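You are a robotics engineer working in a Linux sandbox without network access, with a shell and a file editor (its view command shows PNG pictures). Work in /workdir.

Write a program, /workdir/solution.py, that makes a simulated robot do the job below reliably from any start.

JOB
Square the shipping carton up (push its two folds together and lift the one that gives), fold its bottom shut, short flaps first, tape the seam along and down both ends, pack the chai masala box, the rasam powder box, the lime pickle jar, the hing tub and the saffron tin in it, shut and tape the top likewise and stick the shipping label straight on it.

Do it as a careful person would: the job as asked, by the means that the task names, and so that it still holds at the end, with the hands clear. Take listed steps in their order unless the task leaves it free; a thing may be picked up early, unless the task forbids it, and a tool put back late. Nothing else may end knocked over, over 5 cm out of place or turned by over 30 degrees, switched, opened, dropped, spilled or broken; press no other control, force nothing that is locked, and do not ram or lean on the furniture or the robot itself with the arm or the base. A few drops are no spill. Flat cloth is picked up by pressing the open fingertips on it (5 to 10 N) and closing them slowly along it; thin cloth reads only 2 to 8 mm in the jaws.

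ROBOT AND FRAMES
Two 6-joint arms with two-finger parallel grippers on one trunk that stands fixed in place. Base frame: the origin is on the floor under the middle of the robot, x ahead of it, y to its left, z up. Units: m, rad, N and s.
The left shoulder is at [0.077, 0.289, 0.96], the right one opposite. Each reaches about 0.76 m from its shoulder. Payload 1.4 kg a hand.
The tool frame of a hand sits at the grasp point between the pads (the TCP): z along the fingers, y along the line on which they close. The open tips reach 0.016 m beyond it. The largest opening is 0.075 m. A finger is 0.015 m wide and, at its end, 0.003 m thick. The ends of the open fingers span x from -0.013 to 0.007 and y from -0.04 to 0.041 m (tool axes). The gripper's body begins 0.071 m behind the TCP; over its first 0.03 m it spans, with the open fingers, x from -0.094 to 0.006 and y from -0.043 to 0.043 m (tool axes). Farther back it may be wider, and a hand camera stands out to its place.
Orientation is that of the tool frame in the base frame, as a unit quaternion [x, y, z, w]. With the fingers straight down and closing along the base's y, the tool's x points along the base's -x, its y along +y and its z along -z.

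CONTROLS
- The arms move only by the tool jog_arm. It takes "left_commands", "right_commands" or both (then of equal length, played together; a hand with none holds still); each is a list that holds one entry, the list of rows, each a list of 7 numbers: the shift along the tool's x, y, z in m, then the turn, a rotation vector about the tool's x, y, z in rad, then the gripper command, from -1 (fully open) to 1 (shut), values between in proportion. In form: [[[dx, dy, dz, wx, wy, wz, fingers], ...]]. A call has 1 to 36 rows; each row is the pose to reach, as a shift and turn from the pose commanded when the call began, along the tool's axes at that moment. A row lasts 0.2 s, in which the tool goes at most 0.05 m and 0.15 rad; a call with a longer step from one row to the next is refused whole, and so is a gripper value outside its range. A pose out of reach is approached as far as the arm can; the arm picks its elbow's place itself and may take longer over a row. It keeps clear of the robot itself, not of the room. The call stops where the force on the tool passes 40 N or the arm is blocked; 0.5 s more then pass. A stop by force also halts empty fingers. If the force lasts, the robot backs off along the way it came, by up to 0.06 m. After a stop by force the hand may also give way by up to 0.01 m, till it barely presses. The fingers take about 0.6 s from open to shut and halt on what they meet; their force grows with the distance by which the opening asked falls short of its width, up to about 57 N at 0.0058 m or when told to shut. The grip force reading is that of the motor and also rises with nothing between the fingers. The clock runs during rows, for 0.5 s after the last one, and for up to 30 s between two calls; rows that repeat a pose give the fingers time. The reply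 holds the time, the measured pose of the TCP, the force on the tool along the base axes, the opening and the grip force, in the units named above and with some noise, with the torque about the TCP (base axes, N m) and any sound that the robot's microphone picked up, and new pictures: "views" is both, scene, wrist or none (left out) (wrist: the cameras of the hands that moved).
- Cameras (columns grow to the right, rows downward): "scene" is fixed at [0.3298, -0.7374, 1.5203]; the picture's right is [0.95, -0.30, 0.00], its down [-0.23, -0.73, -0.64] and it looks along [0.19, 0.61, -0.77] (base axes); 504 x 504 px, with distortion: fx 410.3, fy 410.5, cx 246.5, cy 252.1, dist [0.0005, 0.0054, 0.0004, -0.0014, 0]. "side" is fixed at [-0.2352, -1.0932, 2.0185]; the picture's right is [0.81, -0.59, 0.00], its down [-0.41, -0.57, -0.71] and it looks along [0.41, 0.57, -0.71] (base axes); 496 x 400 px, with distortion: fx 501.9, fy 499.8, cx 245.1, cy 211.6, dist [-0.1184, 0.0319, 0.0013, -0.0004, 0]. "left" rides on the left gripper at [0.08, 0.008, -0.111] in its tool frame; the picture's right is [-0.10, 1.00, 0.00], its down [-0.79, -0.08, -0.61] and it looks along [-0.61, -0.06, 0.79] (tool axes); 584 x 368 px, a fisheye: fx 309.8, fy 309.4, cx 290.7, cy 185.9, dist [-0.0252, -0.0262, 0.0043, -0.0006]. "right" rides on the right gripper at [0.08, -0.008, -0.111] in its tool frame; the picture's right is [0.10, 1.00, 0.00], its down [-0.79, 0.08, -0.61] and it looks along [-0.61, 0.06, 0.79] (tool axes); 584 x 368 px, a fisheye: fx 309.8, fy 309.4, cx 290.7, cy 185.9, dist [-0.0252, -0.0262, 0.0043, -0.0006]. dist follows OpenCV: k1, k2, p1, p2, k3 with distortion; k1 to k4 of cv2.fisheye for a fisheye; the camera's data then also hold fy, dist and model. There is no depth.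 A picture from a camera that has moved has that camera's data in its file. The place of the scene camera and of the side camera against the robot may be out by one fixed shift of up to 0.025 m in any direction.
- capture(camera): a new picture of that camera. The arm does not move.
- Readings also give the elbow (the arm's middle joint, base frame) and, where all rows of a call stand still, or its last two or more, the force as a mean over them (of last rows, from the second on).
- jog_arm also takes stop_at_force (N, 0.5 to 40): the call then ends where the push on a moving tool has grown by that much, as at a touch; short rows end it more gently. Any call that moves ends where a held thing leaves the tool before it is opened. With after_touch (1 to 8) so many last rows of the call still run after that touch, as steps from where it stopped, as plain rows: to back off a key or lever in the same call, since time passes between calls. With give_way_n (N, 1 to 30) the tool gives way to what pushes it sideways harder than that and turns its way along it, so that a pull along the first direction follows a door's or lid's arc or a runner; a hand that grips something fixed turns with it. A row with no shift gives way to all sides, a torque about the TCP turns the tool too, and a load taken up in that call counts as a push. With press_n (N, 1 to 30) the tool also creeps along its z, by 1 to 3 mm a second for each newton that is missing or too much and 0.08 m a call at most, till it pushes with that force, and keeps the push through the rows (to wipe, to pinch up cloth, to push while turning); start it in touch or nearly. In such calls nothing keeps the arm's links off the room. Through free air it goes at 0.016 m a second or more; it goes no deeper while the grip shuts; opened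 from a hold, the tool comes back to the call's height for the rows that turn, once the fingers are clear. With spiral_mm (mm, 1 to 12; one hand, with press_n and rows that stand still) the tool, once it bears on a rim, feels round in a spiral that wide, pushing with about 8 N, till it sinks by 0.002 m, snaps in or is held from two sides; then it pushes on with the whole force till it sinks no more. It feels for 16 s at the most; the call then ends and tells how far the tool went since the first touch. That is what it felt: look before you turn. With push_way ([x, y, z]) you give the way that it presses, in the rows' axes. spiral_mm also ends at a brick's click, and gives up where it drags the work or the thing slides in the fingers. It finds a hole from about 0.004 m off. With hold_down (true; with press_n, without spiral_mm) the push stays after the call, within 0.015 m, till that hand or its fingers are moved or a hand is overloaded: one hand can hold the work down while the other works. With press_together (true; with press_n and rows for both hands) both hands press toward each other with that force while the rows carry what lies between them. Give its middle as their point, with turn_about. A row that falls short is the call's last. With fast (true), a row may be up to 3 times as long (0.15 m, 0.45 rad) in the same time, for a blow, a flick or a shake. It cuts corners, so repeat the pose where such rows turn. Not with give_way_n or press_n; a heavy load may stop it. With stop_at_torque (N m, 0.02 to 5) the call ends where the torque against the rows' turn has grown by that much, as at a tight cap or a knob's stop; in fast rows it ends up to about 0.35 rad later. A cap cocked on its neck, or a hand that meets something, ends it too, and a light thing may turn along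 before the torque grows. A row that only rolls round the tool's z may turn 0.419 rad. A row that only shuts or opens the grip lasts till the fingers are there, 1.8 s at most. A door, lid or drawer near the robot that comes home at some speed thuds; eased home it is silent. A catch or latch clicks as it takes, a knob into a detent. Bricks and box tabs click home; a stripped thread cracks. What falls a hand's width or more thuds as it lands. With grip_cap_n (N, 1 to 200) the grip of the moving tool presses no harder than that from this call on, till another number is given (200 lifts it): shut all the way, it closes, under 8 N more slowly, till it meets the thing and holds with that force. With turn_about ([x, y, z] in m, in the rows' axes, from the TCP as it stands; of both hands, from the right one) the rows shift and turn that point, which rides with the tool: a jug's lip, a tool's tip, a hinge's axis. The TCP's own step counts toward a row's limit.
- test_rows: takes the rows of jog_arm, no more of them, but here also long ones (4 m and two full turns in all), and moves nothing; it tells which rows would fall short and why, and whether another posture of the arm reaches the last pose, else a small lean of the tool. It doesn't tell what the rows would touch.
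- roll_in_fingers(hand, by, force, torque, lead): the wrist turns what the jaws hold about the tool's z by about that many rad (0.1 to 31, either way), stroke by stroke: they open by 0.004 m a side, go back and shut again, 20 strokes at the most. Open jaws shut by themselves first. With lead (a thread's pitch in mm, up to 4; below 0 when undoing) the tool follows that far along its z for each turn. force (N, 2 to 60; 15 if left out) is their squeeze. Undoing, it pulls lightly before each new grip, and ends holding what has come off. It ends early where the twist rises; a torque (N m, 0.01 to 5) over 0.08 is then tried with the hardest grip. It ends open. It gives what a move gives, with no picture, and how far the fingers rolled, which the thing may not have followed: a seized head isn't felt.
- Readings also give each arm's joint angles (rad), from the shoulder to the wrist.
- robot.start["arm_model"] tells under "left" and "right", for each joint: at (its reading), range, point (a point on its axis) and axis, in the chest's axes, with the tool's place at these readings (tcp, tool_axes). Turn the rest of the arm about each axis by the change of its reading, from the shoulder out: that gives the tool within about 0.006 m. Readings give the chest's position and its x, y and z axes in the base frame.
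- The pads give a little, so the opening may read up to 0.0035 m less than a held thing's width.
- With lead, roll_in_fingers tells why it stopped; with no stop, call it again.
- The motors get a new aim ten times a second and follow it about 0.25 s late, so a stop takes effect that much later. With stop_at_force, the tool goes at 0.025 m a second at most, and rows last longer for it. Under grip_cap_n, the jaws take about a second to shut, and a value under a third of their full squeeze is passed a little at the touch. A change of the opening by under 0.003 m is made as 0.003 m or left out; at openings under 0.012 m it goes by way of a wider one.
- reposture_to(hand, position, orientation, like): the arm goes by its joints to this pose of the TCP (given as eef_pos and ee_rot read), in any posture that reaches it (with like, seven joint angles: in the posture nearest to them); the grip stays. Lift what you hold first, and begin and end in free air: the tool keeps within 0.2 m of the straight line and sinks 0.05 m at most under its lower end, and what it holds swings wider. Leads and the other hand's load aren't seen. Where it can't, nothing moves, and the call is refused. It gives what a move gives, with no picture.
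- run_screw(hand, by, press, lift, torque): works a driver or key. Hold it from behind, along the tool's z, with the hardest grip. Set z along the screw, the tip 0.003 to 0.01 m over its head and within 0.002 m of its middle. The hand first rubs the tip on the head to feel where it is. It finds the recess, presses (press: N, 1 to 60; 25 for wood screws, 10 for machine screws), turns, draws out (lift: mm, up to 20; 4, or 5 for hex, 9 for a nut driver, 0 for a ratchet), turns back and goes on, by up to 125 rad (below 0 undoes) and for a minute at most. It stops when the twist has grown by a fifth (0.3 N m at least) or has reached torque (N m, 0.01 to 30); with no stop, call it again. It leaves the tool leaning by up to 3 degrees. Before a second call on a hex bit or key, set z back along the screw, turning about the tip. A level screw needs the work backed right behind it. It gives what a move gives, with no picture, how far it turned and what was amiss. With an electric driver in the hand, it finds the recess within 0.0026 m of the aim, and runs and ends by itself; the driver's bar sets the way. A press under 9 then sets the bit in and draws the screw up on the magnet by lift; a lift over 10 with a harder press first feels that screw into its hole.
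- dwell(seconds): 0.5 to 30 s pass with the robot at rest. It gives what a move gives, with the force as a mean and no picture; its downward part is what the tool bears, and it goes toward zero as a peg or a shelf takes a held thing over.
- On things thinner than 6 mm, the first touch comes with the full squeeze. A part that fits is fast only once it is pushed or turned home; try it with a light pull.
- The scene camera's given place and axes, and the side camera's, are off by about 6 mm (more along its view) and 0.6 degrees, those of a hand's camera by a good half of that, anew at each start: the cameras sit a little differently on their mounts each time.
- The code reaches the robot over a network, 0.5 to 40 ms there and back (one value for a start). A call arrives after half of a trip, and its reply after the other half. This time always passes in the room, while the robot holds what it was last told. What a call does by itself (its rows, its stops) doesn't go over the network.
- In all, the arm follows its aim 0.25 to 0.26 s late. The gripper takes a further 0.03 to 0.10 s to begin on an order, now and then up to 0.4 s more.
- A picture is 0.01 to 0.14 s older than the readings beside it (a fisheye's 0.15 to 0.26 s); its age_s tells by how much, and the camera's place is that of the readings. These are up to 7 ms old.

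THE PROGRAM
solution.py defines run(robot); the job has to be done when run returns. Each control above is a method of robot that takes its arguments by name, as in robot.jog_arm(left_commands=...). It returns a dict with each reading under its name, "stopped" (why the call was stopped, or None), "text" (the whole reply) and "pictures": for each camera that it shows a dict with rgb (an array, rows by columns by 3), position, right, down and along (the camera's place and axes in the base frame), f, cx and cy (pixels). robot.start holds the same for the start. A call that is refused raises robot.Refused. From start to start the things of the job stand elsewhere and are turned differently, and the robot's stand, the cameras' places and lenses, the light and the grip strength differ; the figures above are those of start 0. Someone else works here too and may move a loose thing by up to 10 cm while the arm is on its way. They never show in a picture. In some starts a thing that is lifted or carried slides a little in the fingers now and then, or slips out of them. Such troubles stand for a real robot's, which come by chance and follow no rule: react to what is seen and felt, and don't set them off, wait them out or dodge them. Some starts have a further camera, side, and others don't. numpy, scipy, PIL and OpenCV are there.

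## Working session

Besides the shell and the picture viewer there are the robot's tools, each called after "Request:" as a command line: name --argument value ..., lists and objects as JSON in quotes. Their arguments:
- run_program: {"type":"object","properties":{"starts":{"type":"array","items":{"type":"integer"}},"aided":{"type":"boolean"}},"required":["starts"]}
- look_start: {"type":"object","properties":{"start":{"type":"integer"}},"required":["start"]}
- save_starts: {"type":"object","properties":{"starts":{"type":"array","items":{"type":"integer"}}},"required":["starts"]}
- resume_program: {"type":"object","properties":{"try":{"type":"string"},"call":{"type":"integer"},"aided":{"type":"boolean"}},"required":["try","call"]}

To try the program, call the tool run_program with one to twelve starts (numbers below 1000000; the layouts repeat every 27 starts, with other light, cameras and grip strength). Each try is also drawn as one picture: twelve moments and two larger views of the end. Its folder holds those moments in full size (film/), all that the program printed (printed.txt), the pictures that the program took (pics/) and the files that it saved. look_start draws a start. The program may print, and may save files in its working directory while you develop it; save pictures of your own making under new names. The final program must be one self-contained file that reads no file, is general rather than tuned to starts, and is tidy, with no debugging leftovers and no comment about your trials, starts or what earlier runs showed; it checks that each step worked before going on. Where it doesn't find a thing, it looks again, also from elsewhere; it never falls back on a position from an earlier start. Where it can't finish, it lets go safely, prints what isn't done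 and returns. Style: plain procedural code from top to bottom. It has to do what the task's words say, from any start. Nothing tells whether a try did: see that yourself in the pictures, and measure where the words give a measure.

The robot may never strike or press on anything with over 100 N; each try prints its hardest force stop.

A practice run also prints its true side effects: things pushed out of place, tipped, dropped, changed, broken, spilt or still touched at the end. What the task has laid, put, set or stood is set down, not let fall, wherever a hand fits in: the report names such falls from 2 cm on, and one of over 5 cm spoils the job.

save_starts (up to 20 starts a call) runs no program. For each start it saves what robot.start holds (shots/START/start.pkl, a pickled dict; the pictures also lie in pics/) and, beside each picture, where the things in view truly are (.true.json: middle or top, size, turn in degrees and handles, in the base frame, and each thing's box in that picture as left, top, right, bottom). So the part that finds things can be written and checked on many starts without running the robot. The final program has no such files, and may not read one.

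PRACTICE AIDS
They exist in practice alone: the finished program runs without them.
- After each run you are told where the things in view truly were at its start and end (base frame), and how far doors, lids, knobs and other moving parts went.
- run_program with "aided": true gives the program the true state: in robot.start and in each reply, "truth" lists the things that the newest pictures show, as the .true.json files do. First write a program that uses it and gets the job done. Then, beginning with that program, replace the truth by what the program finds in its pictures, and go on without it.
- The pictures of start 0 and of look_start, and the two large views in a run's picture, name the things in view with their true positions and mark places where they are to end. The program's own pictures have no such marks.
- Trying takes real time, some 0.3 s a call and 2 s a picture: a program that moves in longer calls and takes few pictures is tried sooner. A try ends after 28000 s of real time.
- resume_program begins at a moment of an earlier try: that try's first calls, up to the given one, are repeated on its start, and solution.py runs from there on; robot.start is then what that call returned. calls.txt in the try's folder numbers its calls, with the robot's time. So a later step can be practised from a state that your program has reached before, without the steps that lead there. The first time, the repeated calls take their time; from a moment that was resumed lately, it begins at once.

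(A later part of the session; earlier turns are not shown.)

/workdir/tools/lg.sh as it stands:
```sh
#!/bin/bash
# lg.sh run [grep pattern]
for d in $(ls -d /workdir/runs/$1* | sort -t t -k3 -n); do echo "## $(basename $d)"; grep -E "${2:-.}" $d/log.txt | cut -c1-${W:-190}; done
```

```bash
cd /workdir; W=230 tools/lg.sh 101_start1 | grep -v "! eased" | grep -v "err [a-z]" | sed -n '/== 1 squar/,$p'
```

```text
[107 154s] == 1 squaring the carton up
[112 159s]    flat [ 0.539 -0.261] -2 0.97/0.98 err [-0.  2.] 0
[112 159s]    drag [ 0.539 -0.261 -0.032] 0.025 -0.05 {'left': [array([12., 30.]), array([12., 10.])], 'right': [array([12., 10.]), array([12., 10.])]}
[117 172s]    short of [ 1. -3. -0.] [-1. -3.  0.]
[123 178s]    flat [ 0.421 -0.317] 1 0.98/0.98 err [-2. -2.] 1
[130 194s]    crack 29 0.404 0.002 0.037
[132 200s]    >> stopped in row 9 (right hand): the arm was blocked (hand on something outside); the commanded pose is now the measured one [-1.4, 2.6, 4.2] [-2.0, -2.0, -1.4]
[132 200s]    94 [1. 1. 1.] [0. 1. 1.]
[135 204s]    99 [-0. -3.  3.] [ -7.  13. -13.]
[138 212s]    138 [ -1.  15. -23.]
[145 220s]    lying [ 0.435 -0.306] [  4. -75.] 0.99/0.97 err [0. 2.] | leftW=14 [0.432, -0.223, 0.742] yaw -86 tilt 0
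[149 220s]    flat [ 0.438 -0.304] 7 0.96/0.93 err [3. 1.] 2
[149 220s]    drag [ 0.438 -0.304  0.118] 0.025 0 {'left': [array([12., 10.]), array([12., 10.])], 'right': [array([ 2., 20.]), array([ 2., 20.])]}
[155 232s]    short of [ 0. -3.  0.] [ 3. -3. -0.]
[161 239s]    flat [ 0.418 -0.316] -3 0.96/0.92 err [ 1. -5.] 1
[168 254s]    crack 31 0.397 0.002 0.046
[170 260s]    94 [-8. -4.  3.] [-3.  0. -5.]
[171 262s]    99 [-3.  1.  3.] [-6. -1.  6.]
[174 269s]    138 [2. 0. 5.]
[181 278s]    lying [ 0.413 -0.279] [ -5. -12.] 0.99/0.98 err [-1.  3.] | leftW=76 [0.419, -0.259, 0.742] yaw -96 tilt 0
[181 278s] == ckpt 2 call 181 17:45:22 cpu 13
[181 278s] == 2 standing it up
[182 282s]    >> right hand out of reach, approached as far as the arm can: row 14 (row 14: the arm would meet the robot's body; short by 0.005 m a
[185 287s]    >> stopped in row 6 (right hand): the held thing left the tool; the commanded pose is now the measured one [0.3, -0.6, 0.2] [-0.1, 0.0, 0.1]
[185 287s]    pinch 0.0109 7.1
[193 303s]    box [ 0.491 -0.174] -3 skew=-21 0.99/0.97 err [-0.  2.] -1 | leftW=69
[193 303s] == ckpt 3 call 193 17:45:58 cpu 14
[193 303s] == 3 folding its bottom shut
[195 310s]    pinch right 0.0026 50 [-2. -1. -0.]
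[202 322s]    box [ 0.431 -0.141] 4 skew=-5 right=14 1.00/0.98 err [0. 1.] -1 | leftW=85 rightB=26
[204 329s]    pinch left 0.0026 49.7 [0. 4. 2.]
[210 341s]    box [ 0.451 -0.137] 4 skew=-4 left=23 1.00/0.98 err [-1.  1.] -1 | leftB=25 leftW=86 rightB=26
[213 352s]    short [ 3. -0.  5.] [ 0. -1.  5.]
[217 361s]    bar [-3. -0.  2.]
[218 363s]    bridge [-2. -1. -3.]
[222 366s]    box [ 0.454 -0.136] 3 0.99/0.98 err [0. 1.] -1 | leftB=93 rightB=99
[224 373s]    pinch far 0.0026 50.3 [ 3. -0. -1.]
[225 376s]    far 40 [-0. -1. -5.]
[230 381s]    box [ 0.444 -0.132] 4 0.99/0.97 err [-2. -1.] 0 | backB=64 leftB=88 rightB=88
[236 390s]    far shut [-3.  3. -3.]
[241 395s]    box [ 0.448 -0.129] 2 0.99/0.97 err [-0.  1.] -2 | 
[243 402s]    pinch near 0.003 50.6 [ 2. -1.  1.]
[247 416s]    held [-16.  -2.   3.]
[252 424s]    box [ 0.451 -0.128] 2 0.99/0.98 err [-1.  3.] -1 | frontB=78
[252 424s] == ckpt 4 call 252 17:48:51 cpu 16
[252 424s] == 4 taping the bottom
[258 435s]    gun at hover [-0.002 -0.     0.031] 0.998 0.8931
[262 441s]    gripped gun 0.0218 49.7
[266 451s]      gun tack true-model vuz [-8.  0. -7.] tilt 89 90 roller [  -2. -103.   48.]
[267 454s]    >> heard: rip, rip
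[267 454s]      gun tack pressed true-model vuz [-5. -0. -5.] tilt 91 91 roller [  2. -74.  17.]
[268 457s]    >> heard: rip, rip
[269 460s]    >> heard: snap
[274 465s]    box [ 0.451 -0.125] 1 far=87 near=97 1.00/0.98 err [-0.  5.] -2 | 
[277 475s]    short of [ 2. -1.  2.] [ 5.  0. -2.]
[282 481s]    box [ 0.433 -0.139] 46 0.99/0.98 err [2. 1.] 0 | 
[289 490s]      gun before sight true-model vuz [-6.  5. -8.] tilt 89 90 roller [  1. -19.  41.]
[289 490s]    sighted [ 5. -3.  7.] [-0.  -2.8] 0.93 0.7296
[289 490s]      gun sighted true-model vuz [ 0.  4. -6.] tilt 89 88 roller [-13. -19.  39.]
[296 502s]    >> heard: rip
[297 503s]      gun leg true-model vuz [ 1. -3. -2.] tilt 91 90 roller [  -5. -127.  -43.]
[298 504s]      gun leg trimmed true-model vuz [ 1. -3. -2.] tilt 91 89 roller [  -4. -126.  -39.]
[299 506s]    >> heard: rip
[299 506s]      gun leg true-model vuz [ 1. -3. -2.] tilt 90 89 roller [  -4. -125.  -13.]
[300 507s]      gun leg trimmed true-model vuz [ 1. -3. -2.] tilt 90 88 roller [  -4. -125.  -10.]
[304 514s]    >> heard: rip
[304 514s]      gun top true-model vuz [ 2.  2. -0.] tilt 92 90 roller [  -0. -102.   14.]
[306 520s]    >> heard: snap
[312 526s]    box [ 0.428 -0.143] 46 0.99/0.98 err [2. 1.] 0 | 
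[312 526s]    laid False -+++   +++++++++++++++----------------- +  ++++++++++++----------
[325 543s]    gun at hover [0.001 0.007 0.122] 0.9966 0.8594
[329 548s]    gripped gun 0.0224 49.7
[337 562s]      gun before sight true-model vuz [-13.   4.  -7.] tilt 86 90 roller [  0. -20.  39.]
[337 562s]    sighted [ 4. -2. 14.] [ 0.9 -5.2] 0.9338 0.7294
[337 562s]      gun sighted true-model vuz [ 1.  4. -6.] tilt 86 85 roller [-26. -20.  39.]
[347 577s]    >> heard: rip
[348 578s]      gun leg true-model vuz [ 2. -2. -1.] tilt 91 90 roller [  -3. -127.  -40.]
[349 580s]    >> heard: rip, rip
[349 580s]      gun leg true-model vuz [ 1. -2. -1.] tilt 90 89 roller [  -5. -126.  -15.]
[350 581s]      gun leg trimmed true-model vuz [ 2. -2. -2.] tilt 90 89 roller [  -4. -126.   -9.]
[354 588s]    >> heard: rip
[354 588s]      gun top true-model vuz [3. 3. 0.] tilt 92 90 roller [  -1. -102.   14.]
[355 591s]    >> heard: rip, rip
[355 591s]      gun top true-model vuz [ 2.  2. -0.] tilt 92 91 roller [  3. -31.  14.]
[356 595s]    >> heard: rip
[356 595s]      gun top true-model vuz [ 1.  2. -2.] tilt 93 92 roller [ 8. 48. 15.]
[357 598s]    >> heard: snap, rip
[361 604s]    >> heard: rip
[362 605s]      gun leg true-model vuz [ 2.  6. -8.] tilt 89 89 roller [ -3. 124.  -7.]
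[363 607s]    >> heard: rip
[363 607s]      gun leg true-model vuz [ 3.  6. -7.] tilt 89 88 roller [ -6. 121. -38.]
[364 608s]      gun leg trimmed true-model vuz [ 2.  6. -8.] tilt 88 87 roller [ -5. 121. -43.]
[366 613s]    >> heard: snap
[372 621s]    box [ 0.436 -0.149] 49 0.99/0.98 err [1. 1.] 1 | 
[372 621s]    laid True -+++++++++++++++++++++----+++++++++++-- ++++++++++++++----+++++++
[385 638s]    gun at hover [0.001 0.004 0.08 ] 0.9962 0.8686
[389 643s]    gripped gun 0.0218 50
[398 658s]      gun before sight true-model vuz [ -7.   4. -10.] tilt 88 89 roller [ -4. -18.  37.]
[398 658s]    sighted [ 6. -3.  7.] [ 2.7 -2.2] 0.928 0.72
[398 658s]      gun sighted true-model vuz [ 1.  5. -7.] tilt 88 88 roller [-15. -19.  34.]
[407 673s]    >> heard: rip
[408 674s]      gun leg true-model vuz [ 3. -2. -1.] tilt 91 89 roller [  -3. -127.  -43.]
[409 676s]    >> heard: rip
[409 676s]      gun leg true-model vuz [ 4. -3. -1.] tilt 90 88 roller [  -9. -124.  -16.]
[410 677s]    >> heard: rip
[410 677s]      gun leg trimmed true-model vuz [ 3. -3. -1.] tilt 89 88 roller [  -6. -124.  -10.]
[414 684s]    >> heard: rip
[414 684s]      gun top true-model vuz [ 4.  4. -0.] tilt 92 90 roller [  -2. -101.   14.]
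[415 687s]    >> heard: rip, rip
[415 687s]      gun top true-model vuz [ 3.  2. -0.] tilt 92 91 roller [  3. -32.  14.]
[416 690s]    >> heard: rip, rip
[416 690s]      gun top true-model vuz [ 2.  2. -2.] tilt 91 90 roller [ 3. 42. 15.]
[417 694s]    >> heard: rip, rip
[422 700s]    >> heard: rip
[423 702s]      gun leg true-model vuz [ 4.  6. -8.] tilt 87 88 roller [ -7. 121. -12.]
[424 703s]      gun leg trimmed true-model vuz [ 2.  6. -9.] tilt 87 88 roller [ -3. 120. -10.]
[425 705s]    >> heard: rip
[425 705s]      gun leg true-model vuz [ 4.  5. -7.] tilt 87 88 roller [ -2. 121. -35.]
[426 706s]      gun leg trimmed true-model vuz [ 4.  6. -8.] tilt 87 88 roller [ -2. 121. -41.]
[428 711s]    >> heard: snap
[434 719s]    box [ 0.444 -0.154] 52 0.99/0.98 err [1. 0.] 1 | 
[434 719s]    laid True -++++  ++++++++++++++++++++++++++++++-- +  ++++++++++++++++++++++
[437 729s]    short of [-0. -0.  2.] [ 6. -2. -2.]
[438 730s]    short of [ 1. -1.  2.] [ 3. -4. -2.]
[443 735s]    box [ 0.441 -0.134] -1 1.00/0.97 err [2. 2.] -1 | 
[451 751s] == ckpt 5 call 451 17:56:08 cpu 23
[451 751s] == 5 turning it over
[457 762s]    lookout [-2.  0. -1.] [-7.  2. -6.]
[457 762s]    box [ 0.441 -0.134] -1 0.99/0.97 err [2. 3.] -1 | 
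[461 773s]    clamp [ -1. 123.  -0.] [  -4. -124.   -1.]
[469 794s]    box [ 0.421 -0.125] 11 left=0 right=12 1.00/0.94 err [ 2. -2.] 0 | 
[469 794s]    legs [1 1 1 1 1 1]
[472 805s]    short of [-4.  2.  0.] [ 1.  2. -0.]
[479 816s]    box [ 0.426 -0.121] -1 1.00/0.94 err [ 0. -2.] 1 | 
[479 816s] == ckpt 6 call 479 17:57:26 cpu 25
[479 816s] == 6 packing
[479 816s]    slot saffron tin 0.001 -86 [ 0.017 30.    49.     0.046]
[485 821s]    found saffron tin [0.4562 0.1399 0.    ] 0.98 0.73
[490 828s]    gripped saffron tin 0.0452 0.046
[499 848s]    put saffron tin 0.0452 [ 1. -4.  7.]
[504 853s]    box [ 0.428 -0.126] -2 0.99/0.94 err [ 1. -1.] 0 | 
[504 853s]    slot hing tub -0.001 -92 [ 0.02 75.   49.    0.04]
[510 863s]    found hing tub [0.5382 0.288  0.5236] 0.96 0.83
[515 870s]    gripped hing tub 0.0389 0.04
[524 892s]    put hing tub 0.0389 [ 3. -1.  2.]
[529 896s]    box [ 0.424 -0.13 ] -1 1.00/0.94 err [ 0. -1.] 0 | 
[529 896s]    slot lime pickle jar 0.001 -71 [ 0.024 30.    34.     0.052]
[535 904s]    found lime pickle jar [ 0.3464  0.2944 -0.5236] 0.98 0.76
[540 910s]    gripped lime pickle jar 0.0515 0.052
[548 926s]    put lime pickle jar 0.0515 [-1.  0. -2.]
[553 931s]    box [ 0.425 -0.13 ] -1 1.00/0.94 err [ 0. -1.] 0 | 
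[553 931s]    slot chai masala box 0.003 -91 [  0.023 -10.626  18.      0.034]
[559 937s]    found chai masala box [ 0.5915  0.1981 -3.3073] 0.99 0.78
[563 943s]    gripped chai masala box 0.033 0.034
[571 958s]    put chai masala box 0.033 [ 1. -3.  8.]
[576 962s]    box [ 0.425 -0.13 ] -1 1.00/0.96 err [ 1. -1.] 0 | 
[576 962s]    slot rasam powder box 0.005 -91 [ 0.025 -1.84  13.     0.034]
[581 968s]    found rasam powder box [ 0.4342  0.2202 -0.0526] 0.98 0.9
[586 975s]    gripped rasam powder box 0.033 0.034
[591 987s]    put rasam powder box 0.033 [-1. -0.  4.]
[596 992s]    box [ 0.423 -0.129] -1 1.00/0.98 err [-0. -1.] 0 | 
[596 992s] == ckpt 7 call 596 18:00:27 cpu 31
[596 992s] == 7 folding its top shut
[601 995s]    box [ 0.424 -0.128] 0 1.00/0.97 err [1. 0.] 0 | 
[603 1007s]    short [ 3. -1.  3.] [1. 0. 5.]
[607 1015s]    bar [-0. -2. -2.]
[608 1017s]    bridge [-1. -3. -4.]
[612 1022s]    box [ 0.424 -0.131] -1 0.99/0.97 err [ 1. -3.] -1 | leftT=94 rightT=99
[614 1031s]    pinch far 0.0026 49.8 [ 3. -3. -1.]
[615 1034s]    far 40 [-1. -0. -4.]
[620 1039s]    box [ 0.418 -0.125] -1 1.00/0.94 err [-1.  1.] -2 | frontT=64 leftT=88 rightT=89
[624 1046s]    far shut [-5.  0. -4.]
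[629 1052s]    box [ 0.421 -0.125] 0 1.00/0.94 err [ 2. -1.] -1 | 
[631 1060s]    pinch near 0.0026 49.8 [ 1. -1.  1.]
[635 1073s]    held [-16.  -1.   2.]
[640 1082s]    box [ 0.419 -0.126] 0 1.00/0.98 err [-0. -1.] -1 | backT=82
[640 1082s] == ckpt 8 call 640 18:02:37 cpu 33
[640 1082s] == 8 taping the top
[645 1092s]    gun at hover [0.    0.004 0.092] 0.9971 0.875
[649 1098s]    gripped gun 0.0218 50.6
[650 1100s]    >> stopped in row 5 (right hand): the held thing left the tool; the commanded pose is now the measured one [-0.7, -0.5, 3.3] [-0.5, 0.9, -0.2]
[651 1101s]    >> stopped (right hand): the held thing left the tool; the commanded pose is now the measured one [0.2, 1.1, 2.9] [0.3, 0.1, 1.7]
[663 1122s]    found gun [ 0.4411 -0.6686  0.627 ] 0.98 0.87
[669 1130s]    gun at hover [-0.004 -0.003 -0.031] 0.9922 0.9525
[673 1135s]    gripped gun 0.0221 49.7
[686 1148s]    gun at hover [ 0.008 -0.001  0.001] 0.9989 0.8865
[690 1154s]    gripped gun 0.0218 50
[694 1164s]      gun tack true-model vuz [-11.   0.  -8.] tilt 87 90 roller [  1. -98.  53.]
[695 1167s]      gun tack pressed true-model vuz [-9. -1. -5.] tilt 88 90 roller [ -1. -74.  17.]
[698 1172s]      gun tack true-model vuz [-10.   0.  -7.] tilt 87 90 roller [  11. -103.   50.]
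[699 1175s]    >> heard: rip, rip
[699 1175s]      gun tack pressed true-model vuz [-8. -1. -4.] tilt 88 90 roller [ 11. -76.  16.]
[700 1178s]    >> heard: rip, rip
[701 1181s]    >> heard: snap
[706 1187s]    box [ 0.422 -0.127] 1 far=88 near=88 1.00/0.99 err [ 2. -2.] 0 | 
[709 1196s]    short of [ 4. -0.  1.] [11.  6. -1.]
[710 1197s]    short of [ 0. -1.  0.] [ 1. -1. -0.]
[715 1203s]    box [ 0.393 -0.141] 39 1.00/0.98 err [ 2. -2.] 0 | 
[718 1212s]    short of [5. 4. 1.] [10.  9. -1.]
[719 1214s]    short of [1. 1. 0.] [ 1. -0. -0.]
[724 1219s]    box [ 0.407 -0.131] 36 1.00/0.98 err [ 2. -2.] 0 | 
[731 1227s]      gun before sight true-model vuz [-11.   2.  -8.] tilt 87 90 roller [ -1. -21.  43.]
[731 1227s]    sighted [ 7. -3.  9.] [-0.5 -3.2] 0.9508 0.656
[731 1227s]      gun sighted true-model vuz [-2.  3. -4.] tilt 87 87 roller [-19. -21.  39.]
[740 1242s]    >> heard: rip
[741 1242s]      gun leg true-model vuz [ 0. -4.  0.] tilt 90 89 roller [  -2. -124.  -43.]
[742 1244s]    >> heard: rip
[742 1244s]      gun leg true-model vuz [-1. -4. -1.] tilt 89 89 roller [  -8. -123.  -18.]
[743 1246s]    >> heard: rip
[743 1246s]      gun leg trimmed true-model vuz [-1. -4. -1.] tilt 88 88 roller [  -6. -123.   -8.]
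[747 1253s]    >> heard: rip
[747 1253s]      gun top true-model vuz [0. 2. 1.] tilt 90 90 roller [ -3. -98.  12.]
[748 1256s]    >> heard: rip, rip
[748 1256s]      gun top true-model vuz [-1. -0.  1.] tilt 91 90 roller [  2. -30.  12.]
[749 1259s]    >> heard: rip, rip
[749 1259s]      gun top true-model vuz [-2.  0. -1.] tilt 91 91 roller [ 4. 41. 13.]
[750 1263s]    >> heard: rip, rip, rip
[755 1270s]    >> heard: rip
[756 1271s]      gun leg true-model vuz [-0.  4. -5.] tilt 90 89 roller [ -3. 133. -14.]
[757 1273s]    >> heard: rip
[757 1273s]      gun leg true-model vuz [ 1.  3. -5.] tilt 90 89 roller [ -3. 133. -45.]
[759 1278s]    >> heard: snap
[765 1286s]    box [ 0.407 -0.131] 36 1.00/0.98 err [ 2. -2.] 0 | 
[765 1286s]    laid True +++++++++++++++++++++++++++++++++++++++ +++++++++++++++++++++++++
[772 1300s] == ckpt 9 call 772 18:07:10 cpu 37
[772 1300s] == 9 sticking the label on
[778 1310s]    box [ 0.404 -0.127] 36 1.00/0.98 err [-2.  2.] 0 | 
[786 1320s]    found label [ 0.5998  0.0454 -0.1576] 0.83 0.68
[792 1328s]    found label [ 0.5972  0.0474 -0.1528] 0.9 0.77
[796 1334s]    pinch label (-30, 70, -90) 0 50.1
[818 1374s]    box [ 0.404 -0.129] 35 0.88/0.98 err [-1.  1.] -1 | 
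[818 1374s]    label seen [43.  3.] -1.2 0.9817 0.748
[818 1374s]      label vuz [42.  7. 53.] turn -1 tilt 0
[818 1374s] == ckpt 10 call 818 18:08:24 cpu 39
[818 1374s] == 10 putting the tape gun back
[824 1382s]    gun at hover [0.005 0.003 0.075] 0.9847 0.8975
[836 1398s]    found gun [ 0.4369 -0.6688  0.5357] 0.98 0.87
[842 1406s]    gun at hover [-0.007  0.    -0.03 ] 0.9923 0.9557
[846 1412s]    gripped gun 0.0218 50
[855 1428s] == ckpt 11 call 855 18:09:01 cpu 40
## 101_start19
[0 0s] == 0 clearing the table
[14 38s]    flat again [ 0.505  -0.215   0.0698] [ 0.505  -0.215   0.0698]
[14 38s]    slots 121.811676
[14 38s] calibrated [ 0.4962 -0.2117  0.0813] 0.8093 [9, 9] {'left': 40.8, 'right': 36.0}
[14 38s] frame off [ 3. -4.] -0.1
[15 38s]    fixed scene [-2.  3. -8.] [0.3 0.3 0.2]
[16 38s]    fixed side [ -1.   5. -12.] [-0.   0.2 -0.3]
[27 52s]    found gun [ 0.5852 -0.5542 -0.1669] 0.97 0.89
[27 52s]    found hing tub [0.6064 0.0735 0.    ] 0.98 0.77
[27 52s]    found saffron tin [0.5572 0.2285 0.    ] 0.99 0.79
[27 52s]    found lime pickle jar [0.4364 0.0492 0.    ] 0.84 0.7
[27 52s]    found chai masala box [0.4559 0.1381 2.2114] 0.95 0.63
[27 52s]    found rasam powder box [0.4612 0.2634 1.9543] 0.93 0.75
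[27 52s]    found label [0.708  0.0722 0.6379] 0.83 0.63
[27 52s]    clear 0.02184 0.1062
[27 52s]    places [ 0.47 -0.22] [ 0.447 -0.14 ] [ 0.447 -0.115] [ 0.43   -0.61    0.5236] [ 0.342  0.352 -0.844]
[33 60s]    gun at hover [-0.001 -0.002 -0.008] 0.9828 0.8474
[37 65s]    gripped gun 0.0218 52.6
[45 77s]    in the way ['lime pickle jar']
[51 81s]    found lime pickle jar [0.4374 0.0452 0.    ] 0.98 0.76
[56 88s]    gripped lime pickle jar 0.0512 0.052
[63 98s]    put lime pickle jar 0.0512 [-0.  3.  2.]
[65 100s] == ckpt 1 call 65 17:40:46 cpu 7
[65 100s] == 1 squaring the carton up
[70 106s]    flat [ 0.493 -0.211] 6 0.97/0.98 err [-3.  1.] 1
[70 106s]    drag [ 0.493 -0.211  0.103] 0.023 0 {'left': [array([12., 10.]), array([12., 10.])], 'right': [array([ 2., 20.]), array([12., 30.])]}
[75 117s]    short of [ 1. -1. -0.] [ 4. -1.  0.]
[81 122s]    flat [ 0.463 -0.218] 0 0.99/0.95 err [-7.  1.] 1
[81 122s]    in the way ['hing tub']
[87 128s]    found hing tub [0.6031 0.0728 0.    ] 1 0.85
[92 135s]    gripped hing tub 0.039 0.04
[96 140s]    put hing tub 0.039 [ 2. -1.  3.]
[105 158s]    crack 29 0.403 0.002 0.035
[107 164s]    94 [-0.  8.  3.] [  4. -10.   8.]
[108 167s]    99 [1. 8. 4.] [-4. -2.  7.]
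[111 174s]    138 [ 4. -2.  5.]
[118 182s]    lying [ 0.466 -0.144] [  3. -12.] 0.99/0.96 err [-3.  2.] | leftW=76 [0.465, -0.121, 0.742] yaw -87 tilt 0
[118 182s] == ckpt 2 call 118 17:42:48 cpu 10
[118 182s] == 2 standing it up
[121 191s]    pinch 0.0029 53
[128 206s]    box [ 0.514 -0.172] -2 skew=-23 1.00/0.98 err [-0.  1.] 0 | backB=-6 leftW=67
[128 206s] == ckpt 3 call 128 17:43:26 cpu 10
[128 206s] == 3 folding its bottom shut
[130 214s]    pinch right 0.0026 52.6 [ 0.  0. -0.]
[137 226s]    box [ 0.436 -0.141] 4 skew=-5 right=24 1.00/0.97 err [-1.  2.] 0 | backB=-7 leftW=85 rightB=26
[139 233s]    pinch left 0.0026 53.1 [-1.  4.  0.]
[145 245s]    lookout [-1. -1.  7.] [-2.  3. -2.]
[145 245s]    box [ 0.456 -0.138] 3 skew=-3 left=25 1.00/0.98 err [-0.  1.] 0 | backB=-7 leftB=24 leftW=87 rightB=26
[147 254s]    short [ 3. -0.  5.] [ 0. -1.  5.]
[150 262s]    bar [-1. -3. -2.]
[151 264s]    bridge [-1. -2. -4.]
[155 267s]    box [ 0.459 -0.137] 2 1.00/0.98 err [1. 1.] -1 | backB=-7 leftB=94 rightB=100
[157 274s]    pinch far 0.0026 52.9 [-1.  0.  1.]
[158 277s]    far 40 [-4. -1. -5.]
[163 282s]    box [ 0.452 -0.134] 2 1.00/0.97 err [-4.  0.] -1 | backB=64 leftB=88 rightB=89
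[169 291s]    far shut [-6.  0. -5.]
[174 296s]    box [ 0.456 -0.131] 2 1.00/0.97 err [1. 1.] -1 | 
[176 303s]    pinch near 0.0026 52.5 [-2. -0.  0.]
[180 317s]    held [-13.  -2.   2.]
[185 324s]    box [ 0.456 -0.131] 2 1.00/0.98 err [-2.  2.] 0 | frontB=86
[185 324s] == ckpt 4 call 185 17:46:40 cpu 12
[185 324s] == 4 taping the bottom
[192 336s]    gun at hover [-0.004 -0.001  0.005] 0.9913 0.8335
[196 341s]    gripped gun 0.0218 53
[200 352s]      gun tack true-model vuz [-1.  1. -7.] tilt 89 89 roller [ -4. -99.  47.]
[201 355s]    >> heard: rip, rip
[201 355s]      gun tack pressed true-model vuz [-0.  1. -4.] tilt 91 91 roller [  6. -75.  17.]
[202 358s]    >> heard: rip
[203 361s]    >> heard: snap
[208 367s]    box [ 0.458 -0.131] 1 far=94 near=89 1.00/0.98 err [-0.  2.] -1 | 
[210 372s]    >> heard: rip
[211 376s]    short of [2. 1. 1.] [ 4.  2. -1.]
[216 381s]    box [ 0.446 -0.136] 49 1.00/0.97 err [-1.  2.] 0 | 
[217 386s]    >> heard: snap
[223 389s]      gun before sight true-model vuz [-1. -0. -7.] tilt 90 90 roller [  2. -21.  45.]
[223 389s]    sighted [ 6. -1.  1.] [ 2.  -1.7] 0.92 0.6629
[223 389s]      gun sighted true-model vuz [ 0.  2. -5.] tilt 90 90 roller [ -2. -23.  43.]
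[232 404s]    >> heard: rip
[233 405s]      gun leg true-model vuz [-1. -3. -1.] tilt 91 90 roller [  -3. -130.  -42.]
[234 407s]    >> heard: rip
[234 407s]      gun leg true-model vuz [-0. -4. -1.] tilt 89 88 roller [ -10. -128.  -17.]
[235 408s]    >> heard: rip
[235 408s]      gun leg trimmed true-model vuz [-0. -4. -2.] tilt 89 88 roller [  -5. -128.   -9.]
[239 415s]    >> heard: rip
[239 415s]      gun top true-model vuz [ 1.  2. -0.] tilt 91 90 roller [  -3. -101.   14.]
[240 418s]    >> heard: rip, rip
[240 418s]      gun top true-model vuz [0. 0. 0.] tilt 91 90 roller [  3. -31.  14.]
[241 422s]    >> heard: rip, rip
[241 422s]      gun top true-model vuz [-0.  1. -2.] tilt 91 91 roller [ 3. 40. 15.]
[242 425s]    >> heard: rip, rip
[247 432s]    >> heard: rip
[248 433s]      gun leg true-model vuz [-0.  6. -8.] tilt 89 90 roller [ -2. 128.  -5.]
[249 434s]    >> heard: rip
[249 434s]      gun leg true-model vuz [-0.  5. -8.] tilt 88 89 roller [ -7. 122. -38.]
[250 436s]      gun leg trimmed true-model vuz [-0.  4. -8.] tilt 87 88 roller [ -5. 122. -45.]
[252 441s]    >> heard: snap
[258 448s]    box [ 0.449 -0.142] 51 1.00/0.97 err [-2.  2.] -1 | 
[258 448s]    laid True        +++++++++++++++++++++++++++++++-    ++++++++++++++++++++++
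[260 455s]    >> heard: rip
[261 458s]    short of [-1.  0.  1.] [ 6. -1. -1.]
[262 460s]    short of [ 1. -2.  1.] [ 2. -3. -1.]
[267 464s]    box [ 0.449 -0.135] 0 1.00/0.96 err [0. 2.] -1 | 
[268 471s]    >> heard: snap
[274 478s] == ckpt 5 call 274 17:51:00 cpu 15
[274 478s] == 5 turning it over
[280 488s]    box [ 0.447 -0.135] 1 1.00/0.97 err [-1.  2.] 0 | 
[284 499s]    clamp [ -3. 124.   4.] [  -1. -125.   -1.]
[292 520s]    box [ 0.442 -0.122] 7 left=1 right=5 1.00/0.95 err [-3.  0.] 0 | 
[292 520s]    legs [1 1 1 1 1 1]
[295 531s]    short of [-4.  3.  0.] [ 2.  3. -0.]
[301 540s]    box [ 0.448 -0.119] -3 1.00/0.95 err [-2.  0.] 0 | 
[301 540s] == ckpt 6 call 301 17:51:50 cpu 17
[301 540s] == 6 packing
[301 540s]    slot saffron tin 0.002 -88 [ 0.013 75.    49.     0.046]
[307 549s]    found saffron tin [0.5556 0.2244 0.    ] 0.97 0.76
[312 556s]    gripped saffron tin 0.0451 0.046
[319 572s]    put saffron tin 0.0451 [-1. -1. -1.]
[324 577s]    box [ 0.448 -0.12 ] -3 1.00/0.95 err [-2. -0.] 1 | 
[324 577s]    slot hing tub 0.003 -98 [  0.024 -75.     49.      0.04 ]
[329 583s]    found hing tub [ 0.572   0.1227 -0.0793] 0.98 0.83
[334 590s]    gripped hing tub 0.039 0.04
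[342 604s]    put hing tub 0.039 [-1. -2.  1.]
[347 609s]    box [ 0.446 -0.121] -3 1.00/0.95 err [-3. -0.] 1 | 
[347 609s]    slot lime pickle jar 0.001 -73 [ 0.025  0.    34.     0.052]
[352 616s]    found lime pickle jar [0.3853 0.2442 0.8657] 0.99 0.75
[357 622s]    gripped lime pickle jar 0.0515 0.052
[364 637s]    put lime pickle jar 0.0515 [-1. -1.  1.]
[369 642s]    box [ 0.446 -0.121] -3 1.00/0.95 err [-2.  0.] 1 | 
[369 642s]    slot chai masala box 0.003 -83 [  0.024 306.705  18.      0.034]
[375 647s]    found chai masala box [0.4554 0.1415 2.2775] 0.9 0.46
[380 654s]    gripped chai masala box 0.033 0.034
[386 666s]    put chai masala box 0.033 [3. 1. 6.]
[391 670s]    box [ 0.446 -0.121] -4 1.00/0.97 err [-2.  0.] 1 | 
[391 670s]    slot rasam powder box 0.005 -94 [  0.021 291.971  13.      0.034]
[396 674s]    found rasam powder box [0.4598 0.2656 1.9642] 0.96 0.66
[401 681s]    gripped rasam powder box 0.033 0.034
[409 694s]    put rasam powder box 0.033 [-2. -1.  0.]
[414 699s]    box [ 0.446 -0.12 ] -4 1.00/0.98 err [-2.  0.] -1 | 
[414 699s] == ckpt 7 call 414 17:54:23 cpu 22
[414 699s] == 7 folding its top shut
[419 703s]    box [ 0.446 -0.119] -3 1.00/0.97 err [-2.  1.] 0 | 
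[421 714s]    short [3. 0. 6.] [-2.  0.  4.]
[425 723s]    bar [-1. -3. -2.]
[426 725s]    bridge [-2. -3. -5.]
[430 729s]    box [ 0.447 -0.119] -3 1.00/0.95 err [-1.  1.] 0 | leftT=94 rightT=99
[432 736s]    pinch far 0.0026 53 [ 2. -1. -0.]
[433 739s]    far 40 [-3.  2. -5.]
[438 744s]    box [ 0.441 -0.117] -3 1.00/0.93 err [-4.  2.] -1 | frontT=64 leftT=89 rightT=88
[443 752s]    far shut [-4. -2. -6.]
[448 758s]    box [ 0.445 -0.117] -3 1.00/0.94 err [0. 1.] -1 | 
[450 765s]    pinch near 0.0026 53.1 [-2. -0.  0.]
[454 781s]    held [-16.   0.   1.]
[459 789s]    box [ 0.442 -0.118] -2 0.99/0.98 err [-3. -0.] 0 | backT=84
[459 789s] == ckpt 8 call 459 17:56:34 cpu 25
[459 789s] == 8 taping the top
[465 800s]    gun at hover [0.    0.001 0.016] 0.9923 0.8332
[469 805s]    gripped gun 0.0218 52.6
[473 816s]      gun tack true-model vuz [-4.  1. -6.] tilt 88 90 roller [   1. -100.   52.]
[474 819s]    >> heard: rip, rip
[474 819s]      gun tack pressed true-model vuz [-3. -0. -4.] tilt 89 91 roller [  3. -74.  17.]
[475 822s]    >> heard: rip, rip
[476 825s]    >> heard: snap
[481 831s]    box [ 0.445 -0.118] -2 far=89 near=89 1.00/0.98 err [-0.  1.] 0 | 
[484 840s]    short of [3. 0. 0.] [ 7.  6. -0.]
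[485 842s]    short of [ 2. -1.  0.] [ 2. -1. -0.]
[490 847s]    box [ 0.439 -0.116] 43 1.00/0.97 err [-1.  2.] 0 | 
[497 855s]      gun before sight true-model vuz [-6.  0. -7.] tilt 87 89 roller [ -5. -19.  36.]
[497 855s]    sighted [ 7. -5.  2.] [ 0.7 -1.8] 0.9449 0.6541
[497 855s]      gun sighted true-model vuz [-4. -1. -2.] tilt 87 88 roller [-11. -18.  31.]
[506 869s]    >> heard: rip
[507 870s]      gun leg true-model vuz [-4. -7.  0.] tilt 89 89 roller [  -2. -127.  -43.]
[508 872s]    >> heard: rip
[508 872s]      gun leg true-model vuz [-4. -7.  0.] tilt 89 89 roller [  -6. -126.  -16.]
[509 873s]      gun leg trimmed true-model vuz [-4. -7. -0.] tilt 88 88 roller [  -3. -126.  -10.]
[513 880s]    >> heard: rip
[513 880s]      gun top true-model vuz [-2. -2.  1.] tilt 90 90 roller [  -2. -100.   11.]
[514 883s]    >> heard: rip, rip
[514 883s]      gun top true-model vuz [-3. -2.  2.] tilt 90 90 roller [  2. -29.  10.]
[515 887s]    >> heard: rip, rip
[515 887s]      gun top true-model vuz [-4. -2.  1.] tilt 90 90 roller [ 2. 40. 11.]
[516 890s]    >> heard: rip, rip
[521 897s]    >> heard: rip
[522 898s]      gun leg true-model vuz [-4.  3. -3.] tilt 89 89 roller [ -2. 128. -11.]
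[523 900s]    >> heard: rip
[523 900s]      gun leg true-model vuz [-4.  2. -4.] tilt 89 89 roller [ -2. 128. -42.]
[525 905s]    >> heard: snap
[531 913s]    box [ 0.437 -0.117] 43 1.00/0.97 err [-3.  2.] 0 | 
[531 913s]    laid True +++++++++++++++++++++++++++++++++++++++ +++++++++++++++++++++++++
[539 928s] == ckpt 9 call 539 18:00:06 cpu 28
[539 928s] == 9 sticking the label on
[545 938s]    box [ 0.437 -0.118] 42 1.00/0.97 err [-3.  1.] -1 | 
[553 948s]    found label [0.7091 0.071  0.6459] 0.82 0.65
[554 955s]    >> the left wrist leant on something, up to 6 N
[555 956s]    >> the left wrist leant on something, up to 8 N
[556 957s]    >> the left wrist leant on something, up to 12 N
[559 957s]    found label [0.6954 0.0533 0.6932] 0.84 0.63
[560 961s]    >> the left wrist leant on something, up to 13 N
[567 968s]    found label [0.7086 0.0708 0.6285] 0.83 0.65
[568 972s]    >> the left wrist leant on something, up to 12 N | stopped in row 14 (left hand): the arm was blocked (hand on something outside); th [-0.1, 1.0, -1.4] [0.5, 0.1, 0.6]
[571 972s]    found label [0.6963 0.072  0.6013] 0.85 0.67
[572 973s]    >> the left wrist leant on something, up to 4 N
[573 975s]    >> the left forearm leant on something, up to 24 N | stopped in row 6 (left hand): the arm was blocked (forearm on something outside) [0.7, -1.6, -0.1] [0.3, -0.4, -0.2]
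[574 976s]    >> the left forearm leant on something, up to 7 N
[575 977s]    >> the left forearm leant on something, up to 5 N
[576 978s]    >> the left forearm leant on something, up to 7 N
[577 979s]    pinch label (-10, 78, 90) 0 41.1
[578 983s]    >> the left forearm leant on something, up to 23 N
[586 995s]    found label [0.7073 0.0714 0.6349] 0.82 0.65
[587 999s]    >> the left wrist leant on something, up to 13 N | stopped in row 14 (left hand): the arm was blocked (hand on something outside); th [0.8, 0.6, -1.2] [-0.3, -1.5, 0.2]
[590 999s]    found label [0.6978 0.0698 0.5945] 0.87 0.73
[595 1005s]    pinch label (-10, 78, 90) 0.0003 53.6
[596 1007s]    >> the left forearm leant on something, up to 11 N
[618 1052s]    box [ 0.4   -0.161] 42 1.00/0.94 err [-3.  2.] 0 | 
[618 1052s]    label seen [130.   7.] -1.5 0.6465 0.006502
[618 1052s]      label vuz [148.   9. -52.] turn -6 tilt 180
[618 1052s] TROUBLE the label does not lie straight on the carton
```

```bash
cd /workdir; cat tools/ld.py; cat src/harness.py; grep -h "blocked" runs/09[5-9]*/log.txt runs/10*/log.txt | cut -c1-150 | head -40
```

```text
import sys,pickle,glob
sys.path.insert(0,'/workdir/tools')
import built
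from built import *
class Quiet:
    def __getattr__(s,n): return lambda *a,**k: None
def load(run,ck):
    d=pickle.load(open(f'/workdir/runs/{run}/ck_{ck}.pkl','rb')); spy=d.pop('_spy'); G.__dict__.update(d); G.spy=Quiet(); return spy
import pickle, glob, time, os, traceback
def wrap(a,per=360): return (a+per/2)%per-per/2
class Spy:
    """Development harness: wraps the robot, logs to log.txt, keeps the truth apart from the program."""
    def __init__(s,robot,n=0):
        s.robot,s.n,s.T,s.seen,s.t,s.watch,s.fr,s.last=robot,n,{},{},0,False,None,''; s.loud=s.pics=False; s.Refused=robot.Refused; s.f=open('log.txt','a'); s.start=s.take(robot.start); s.k=n
    def take(s,r):
        r=dict(r); t=r.pop('truth',None) or []
        for x in (t.get('things',t) if isinstance(t,dict) else t): s.T[x['name']]=x; s.seen[x['name']]=s.n
        s.t=r.get('t',s.t); return r
    def say(s,*a):
        s.f.write(f'[{s.n} {s.t:.0f}s] '+' '.join(f'{x:.4g}' if isinstance(x,float) else str(x) for x in a)+'\n'); s.f.flush()
    def __getattr__(s,name):
        fn=getattr(s.robot,name)
        def call(**kw):
            if s.pics and name=='jog_arm' and 'views' not in kw: kw['views']='scene'
            r=fn(**kw); s.n+=1
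            r=s.take(r)
            known=('stops so far','t:','left_','right_','chest','left joints','right joints')
            extra=[l for l in r['text'].split('\n') if l.strip() and not l.startswith(known)] if name!='capture' else []
            if extra or r.get('stopped'): s.say('   >>',' | '.join(extra)[:130],*((r['left_force'],r['right_force']) if r.get('stopped') else ()))
            if s.watch and name=='jog_arm':
                st=s.state()
                if st!=s.last or s.loud: s.say('     ~',st,*((r['left_force'],r['right_force']) if s.loud else ()))
                s.last=st
            return r
        return call
    def fresh(s,n,age=6): return s.T.get(n) if s.n-s.seen.get(n,-99)<=age else None
    def state(s,age=0):
        C='shipping carton'; out=[f"{n[16:].replace(' flap','').replace(' bottom','B').replace(' top','T').replace(' wall','W')}={t['now']:.0f}" for n,t in sorted(s.T.items()) if 'now' in t and s.fresh(n,age) and ('wall' in n and 'left' in n and abs(t['now']-90)>2.5 or 'flap' in n and abs(t['now'])>2.5 and abs(t['now']-90)>.6)]
        t=s.fresh(C,age)
        return ' '.join(out)+(f" {t['centre']} yaw {t['yaw']:.0f}"+(f" tilt {t['tilt']}" if t['tilt']!=90 else '') if t else '')
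    def true_flat(s):
        b,l=s.T['shipping carton back wall'],s.T['shipping carton left wall']
        u=unit((V(*l['centre'])-V(*b['centre']))*V(1,1,0)); c=V(*b['centre'])+u*0.085
        return V(c[0],c[1],math.atan2(u[1],u[0])-math.pi/2)
    def framed(s,flat):
        try: s.fr=(s.true_flat(),V(*flat)); s.say('frame off',((s.fr[1]-s.fr[0])[:2]*1e3).round(),round(wrap(math.degrees(s.fr[1][2]-s.fr[0][2])),1))
        except KeyError: s.fr=(np.zeros(3),np.zeros(3))
    def to(s,p,yaw=0):
        tf,fl=s.fr; d=deg(wrap(math.degrees(fl[2]-tf[2])))
        return V(*(fl[:2]+(rot(Z,d)@V(p[0]-tf[0],p[1]-tf[1],0))[:2]),p[2] if len(p)>2 else 0),yaw+math.degrees(d)
    def thing(s,name):
        t=s.fresh({'gun':'red tape gun','label':'shipping label'}.get(name,name),12)
        if not t: return
        p,y=s.to(t['centre'],t['yaw']); x=G.at[name]
        s.say('     err',name,((x[:2]-p[:2])*1e3).round(),'' if name in GOODS and GOODS[name][3] else round(wrap(math.degrees(x[2])-y-(90 if name=='label' else 0),360 if name in('gun','label') else 180)),'tilt',t['tilt'])
    def keep(s,kind,cams,**d):
        pickle.dump(dict(d,cams=[slim(c) for c in cams],cast=G.cast,level=G.level,T={k:v for k,v in s.T.items() if s.fresh(k)},fr=s.fr),open(f'd_{kind}_{s.n:03d}.pkl','wb'))
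    def true_box(s):
        w={k:s.fresh('shipping carton'+k) for k in (' left wall',' right wall','',' back wall')}; P={k:s.to(t['centre'])[0] for k,t in w.items() if t}
        c=(P[' left wall']+P[' right wall'])/2 if ' left wall' in P and ' right wall' in P else (P['']+P[' back wall'])/2 if '' in P and ' back wall' in P else None
        t=w[''] or w[' back wall']
        return c,(wrap(s.to(t['centre'],t['yaw'])[1]+90,180) if t else None)
    def box(s,cams,best,free):
        n=best[0]; c,psi=s.true_box() if s.T else (None,None)
        s.say('   box',n['c'][:2].round(3),round(math.degrees(n['psi'])),*(f"{k}={math.degrees(n[k]) if k=='skew' else n[k]:.0f}" for k in free),f'{best[1]:.2f}/{best[2]:.2f}',
              'err',c is not None and ((n['c']-c)[:2]*1e3).round(),psi is not None and round(math.degrees(n['psi'])-psi),'|',s.state(6).split(' [')[0])
        s.keep('box',cams,best=best,free=free)
    def lying(s,cams,x,pure,cover):
        c,_=s.true_box() if s.T else (None,None)
        s.say('   lying',x[:2].round(3),np.degrees(x[2:]).round(),f'{pure:.2f}/{cover:.2f}','err',c is not None and ((x[:2]-c[:2])*1e3).round(),'|',s.state(6)); s.keep('lying',cams,x=x)
    def flat(s,cams,x,pure,cover):
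        try: t=s.true_flat(); p,y=s.to(t,math.degrees(t[2])); e=(((x-p)[:2]*1e3).round(),round(wrap(math.degrees(x[2])-y)))
        except KeyError: e=''
        s.say('   flat',x[:2].round(3),round(math.degrees(x[2])),f'{pure:.2f}/{cover:.2f}','err',*e)
    def label(s):
        t=s.fresh('shipping label'); c,psi=s.true_box() if s.T else (None,None)
        if t and c is not None:
            p,y=s.to(t['centre'],t['yaw']); s.say('     label vuz',((p-c)@rot(Z,deg(psi))*1e3).round(),'turn',round(wrap(y-psi,90),1),'tilt',t['tilt'])
    def gun(s,tag):
        if not s.T: return
        if not s.fresh('red tape gun',0): snap('scene')
        t=s.fresh('red tape gun',0)
        if not t: return
        p,R=pose('right'); Rg=R@G.grasp[1].T; o=p-Rg@G.grasp[0]; A=rot(Z,G.box.psi)
        s.say('     gun',tag,'true-model vuz',(A.T@(s.to(t['centre'])[0]-o)*1e3).round(),'tilt',t['tilt'],round(math.degrees(math.acos(Rg[2,2]))),'roller',(A.T@(fingertip('right')-G.box.c)*1e3).round())
def slim(cam): return {k:v for k,v in cam.items() if k in('p','R','f','c','k','fish','rgb','name','arms')}
def ckpt(name):
    d={k:v for k,v in G.__dict__.items() if k not in('robot','say','spy')}; d['_spy']={k:getattr(G.spy,k) for k in ('n','T','seen','fr')}
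    pickle.dump(d,open(f'ck_{name}.pkl','wb')); log('== ckpt',name,'call',G.spy.n,time.strftime('%H:%M:%S'),f'cpu {time.process_time():.0f}')
def devrun(robot,last=99,src=None,first=0,watch=(),pics=(),loud=False,ck=None,exp=None):
    spy=Spy(robot); spy.loud=loud
    if src:
        d=pickle.load(open(glob.glob(f'/workdir/runs/{src}/ck_{ck or first}.pkl')[0],'rb')); spy.__dict__.update(d.pop('_spy')); G.__dict__.update(d); G.robot=spy
    else: begin(spy)
    G.say,G.spy=spy.say,spy
    try:
        if exp: spy.watch=bool(watch); exp()
        for i,(name,step) in enumerate(STEPS):
            if first<=i<=last:
                log('==',i,name); spy.watch=i in watch; spy.pics=i in pics; step(); ckpt(i+1)
    except Trouble as e: log('TROUBLE',e)
    except Exception: log('CRASH',traceback.format_exc())
def state(tag,box=None):
    box=box or (G.box.c,G.box.psi); A=rot(Z,box[1]); c,psi=G.spy.true_box()
    log('  ',tag,*(f"{h[0]} at {((fingertip(h)-box[0])@A*1e3).round()} F {(V(*G.r[h+'_force'])@A).round()}" for h in HANDS),'box',c is not None and ((c-box[0])@A*1e3)[:2].round(),psi is not None and round(psi-math.degrees(box[1]),1),G.spy.T['shipping carton']['tilt'])
[308 552s]    >> stopped in row 15 (left hand): the arm was blocked (hand on something outside); the commanded pose is now the measured one [-1.5, -0.
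[309 558s]    >> stopped in row 27 (left hand): the arm was blocked (hand on something outside); the commanded pose is now the measured one [-1.9, 1.5
[331 595s]    >> stopped in row 15 (left hand): the arm was blocked (hand on something outside); the commanded pose is now the measured one [-8.2, 8.7
[332 604s]    >> stopped in row 36 (left hand): the arm was blocked; the commanded pose is now the measured one [-7.3, 9.5, -2.6] [0.2, 0.1, -0.2]
[351 634s]    >> stopped in row 15 (left hand): the arm was blocked; the commanded pose is now the measured one [-4.0, 4.0, -2.4] [0.5, 1.7, 0.2]
[352 641s]    >> stopped in row 33 (left hand): the arm was blocked; the commanded pose is now the measured one [-3.0, 1.6, 1.6] [0.1, 2.0, -0.3]
[403 712s]    >> stopped in row 14 (left hand): the arm was blocked; the commanded pose is now the measured one [-2.0, 0.3, 0.7] [0.3, 1.3, 0.2]
[404 717s]    >> stopped in row 24 (left hand): the arm was blocked; the commanded pose is now the measured one [-1.8, 0.0, 3.5] [0.3, -0.5, 0.0]
[425 745s]    >> stopped in row 3 (left hand): the arm was blocked; the commanded pose is now the measured one [-2.2, 2.0, 6.2] [-0.7, 0.3, -0.4]
[427 751s]    >> stopped in row 20 (left hand): the arm was blocked; the commanded pose is now the measured one [-1.4, 2.1, 6.4] [0.4, -0.7, -0.5]
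[440 773s]    >> stopped in row 15 (right hand): the arm was blocked (hand on something outside); the commanded pose is now the measured one [0.9, 4.5
[444 780s]    >> stopped in row 18 (right hand): the arm was blocked (hand on something outside); the commanded pose is now the measured one [0.4, 4.5
[446 785s]    >> stopped in row 15 (right hand): the arm was blocked (hand on something outside); the commanded pose is now the measured one [-0.5, 5.
[335 609s]    >> stopped in row 3 (left hand): the arm was blocked; the commanded pose is now the measured one [0.6, -2.2, 2.4] [-0.3, 0.0, 0.6]
[336 614s]    >> stopped in row 17 (left hand): the arm was blocked; the commanded pose is now the measured one [-0.2, 0.4, 0.1] [0.2, -0.4, -0.8]
[308 518s]    >> stopped in row 2 (left hand): the arm was blocked (hand on something outside); the commanded pose is now the measured one [1.6, 0.3, 
[309 520s]    >> stopped in row 5 (left hand): the arm was blocked (hand on something outside); the commanded pose is now the measured one [-0.2, -0.3
[310 522s]    >> heard: rip | stopped in row 6 (left hand): the arm was blocked (hand on something outside); the commanded pose is now the measured [1
[311 524s]    >> stopped in row 5 (left hand): the arm was blocked (hand on something outside); the commanded pose is now the measured one [0.4, 0.6, 
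[312 526s]    >> stopped in row 7 (left hand): the arm was blocked (hand on something outside); the commanded pose is now the measured one [1.0, 0.9, 
[206 366s]    >> stopped in row 2 (right hand): the arm was blocked (hand on something outside); the commanded pose is now the measured one [-1.0, 0.0
[132 200s]    >> stopped in row 9 (right hand): the arm was blocked (hand on something outside); the commanded pose is now the measured one [-1.4, 2.6
[568 972s]    >> the left wrist leant on something, up to 12 N | stopped in row 14 (left hand): the arm was blocked (hand on something outside); th [-
[573 975s]    >> the left forearm leant on something, up to 24 N | stopped in row 6 (left hand): the arm was blocked (forearm on something outside) [0
[587 999s]    >> the left wrist leant on something, up to 13 N | stopped in row 14 (left hand): the arm was blocked (hand on something outside); th [0
```

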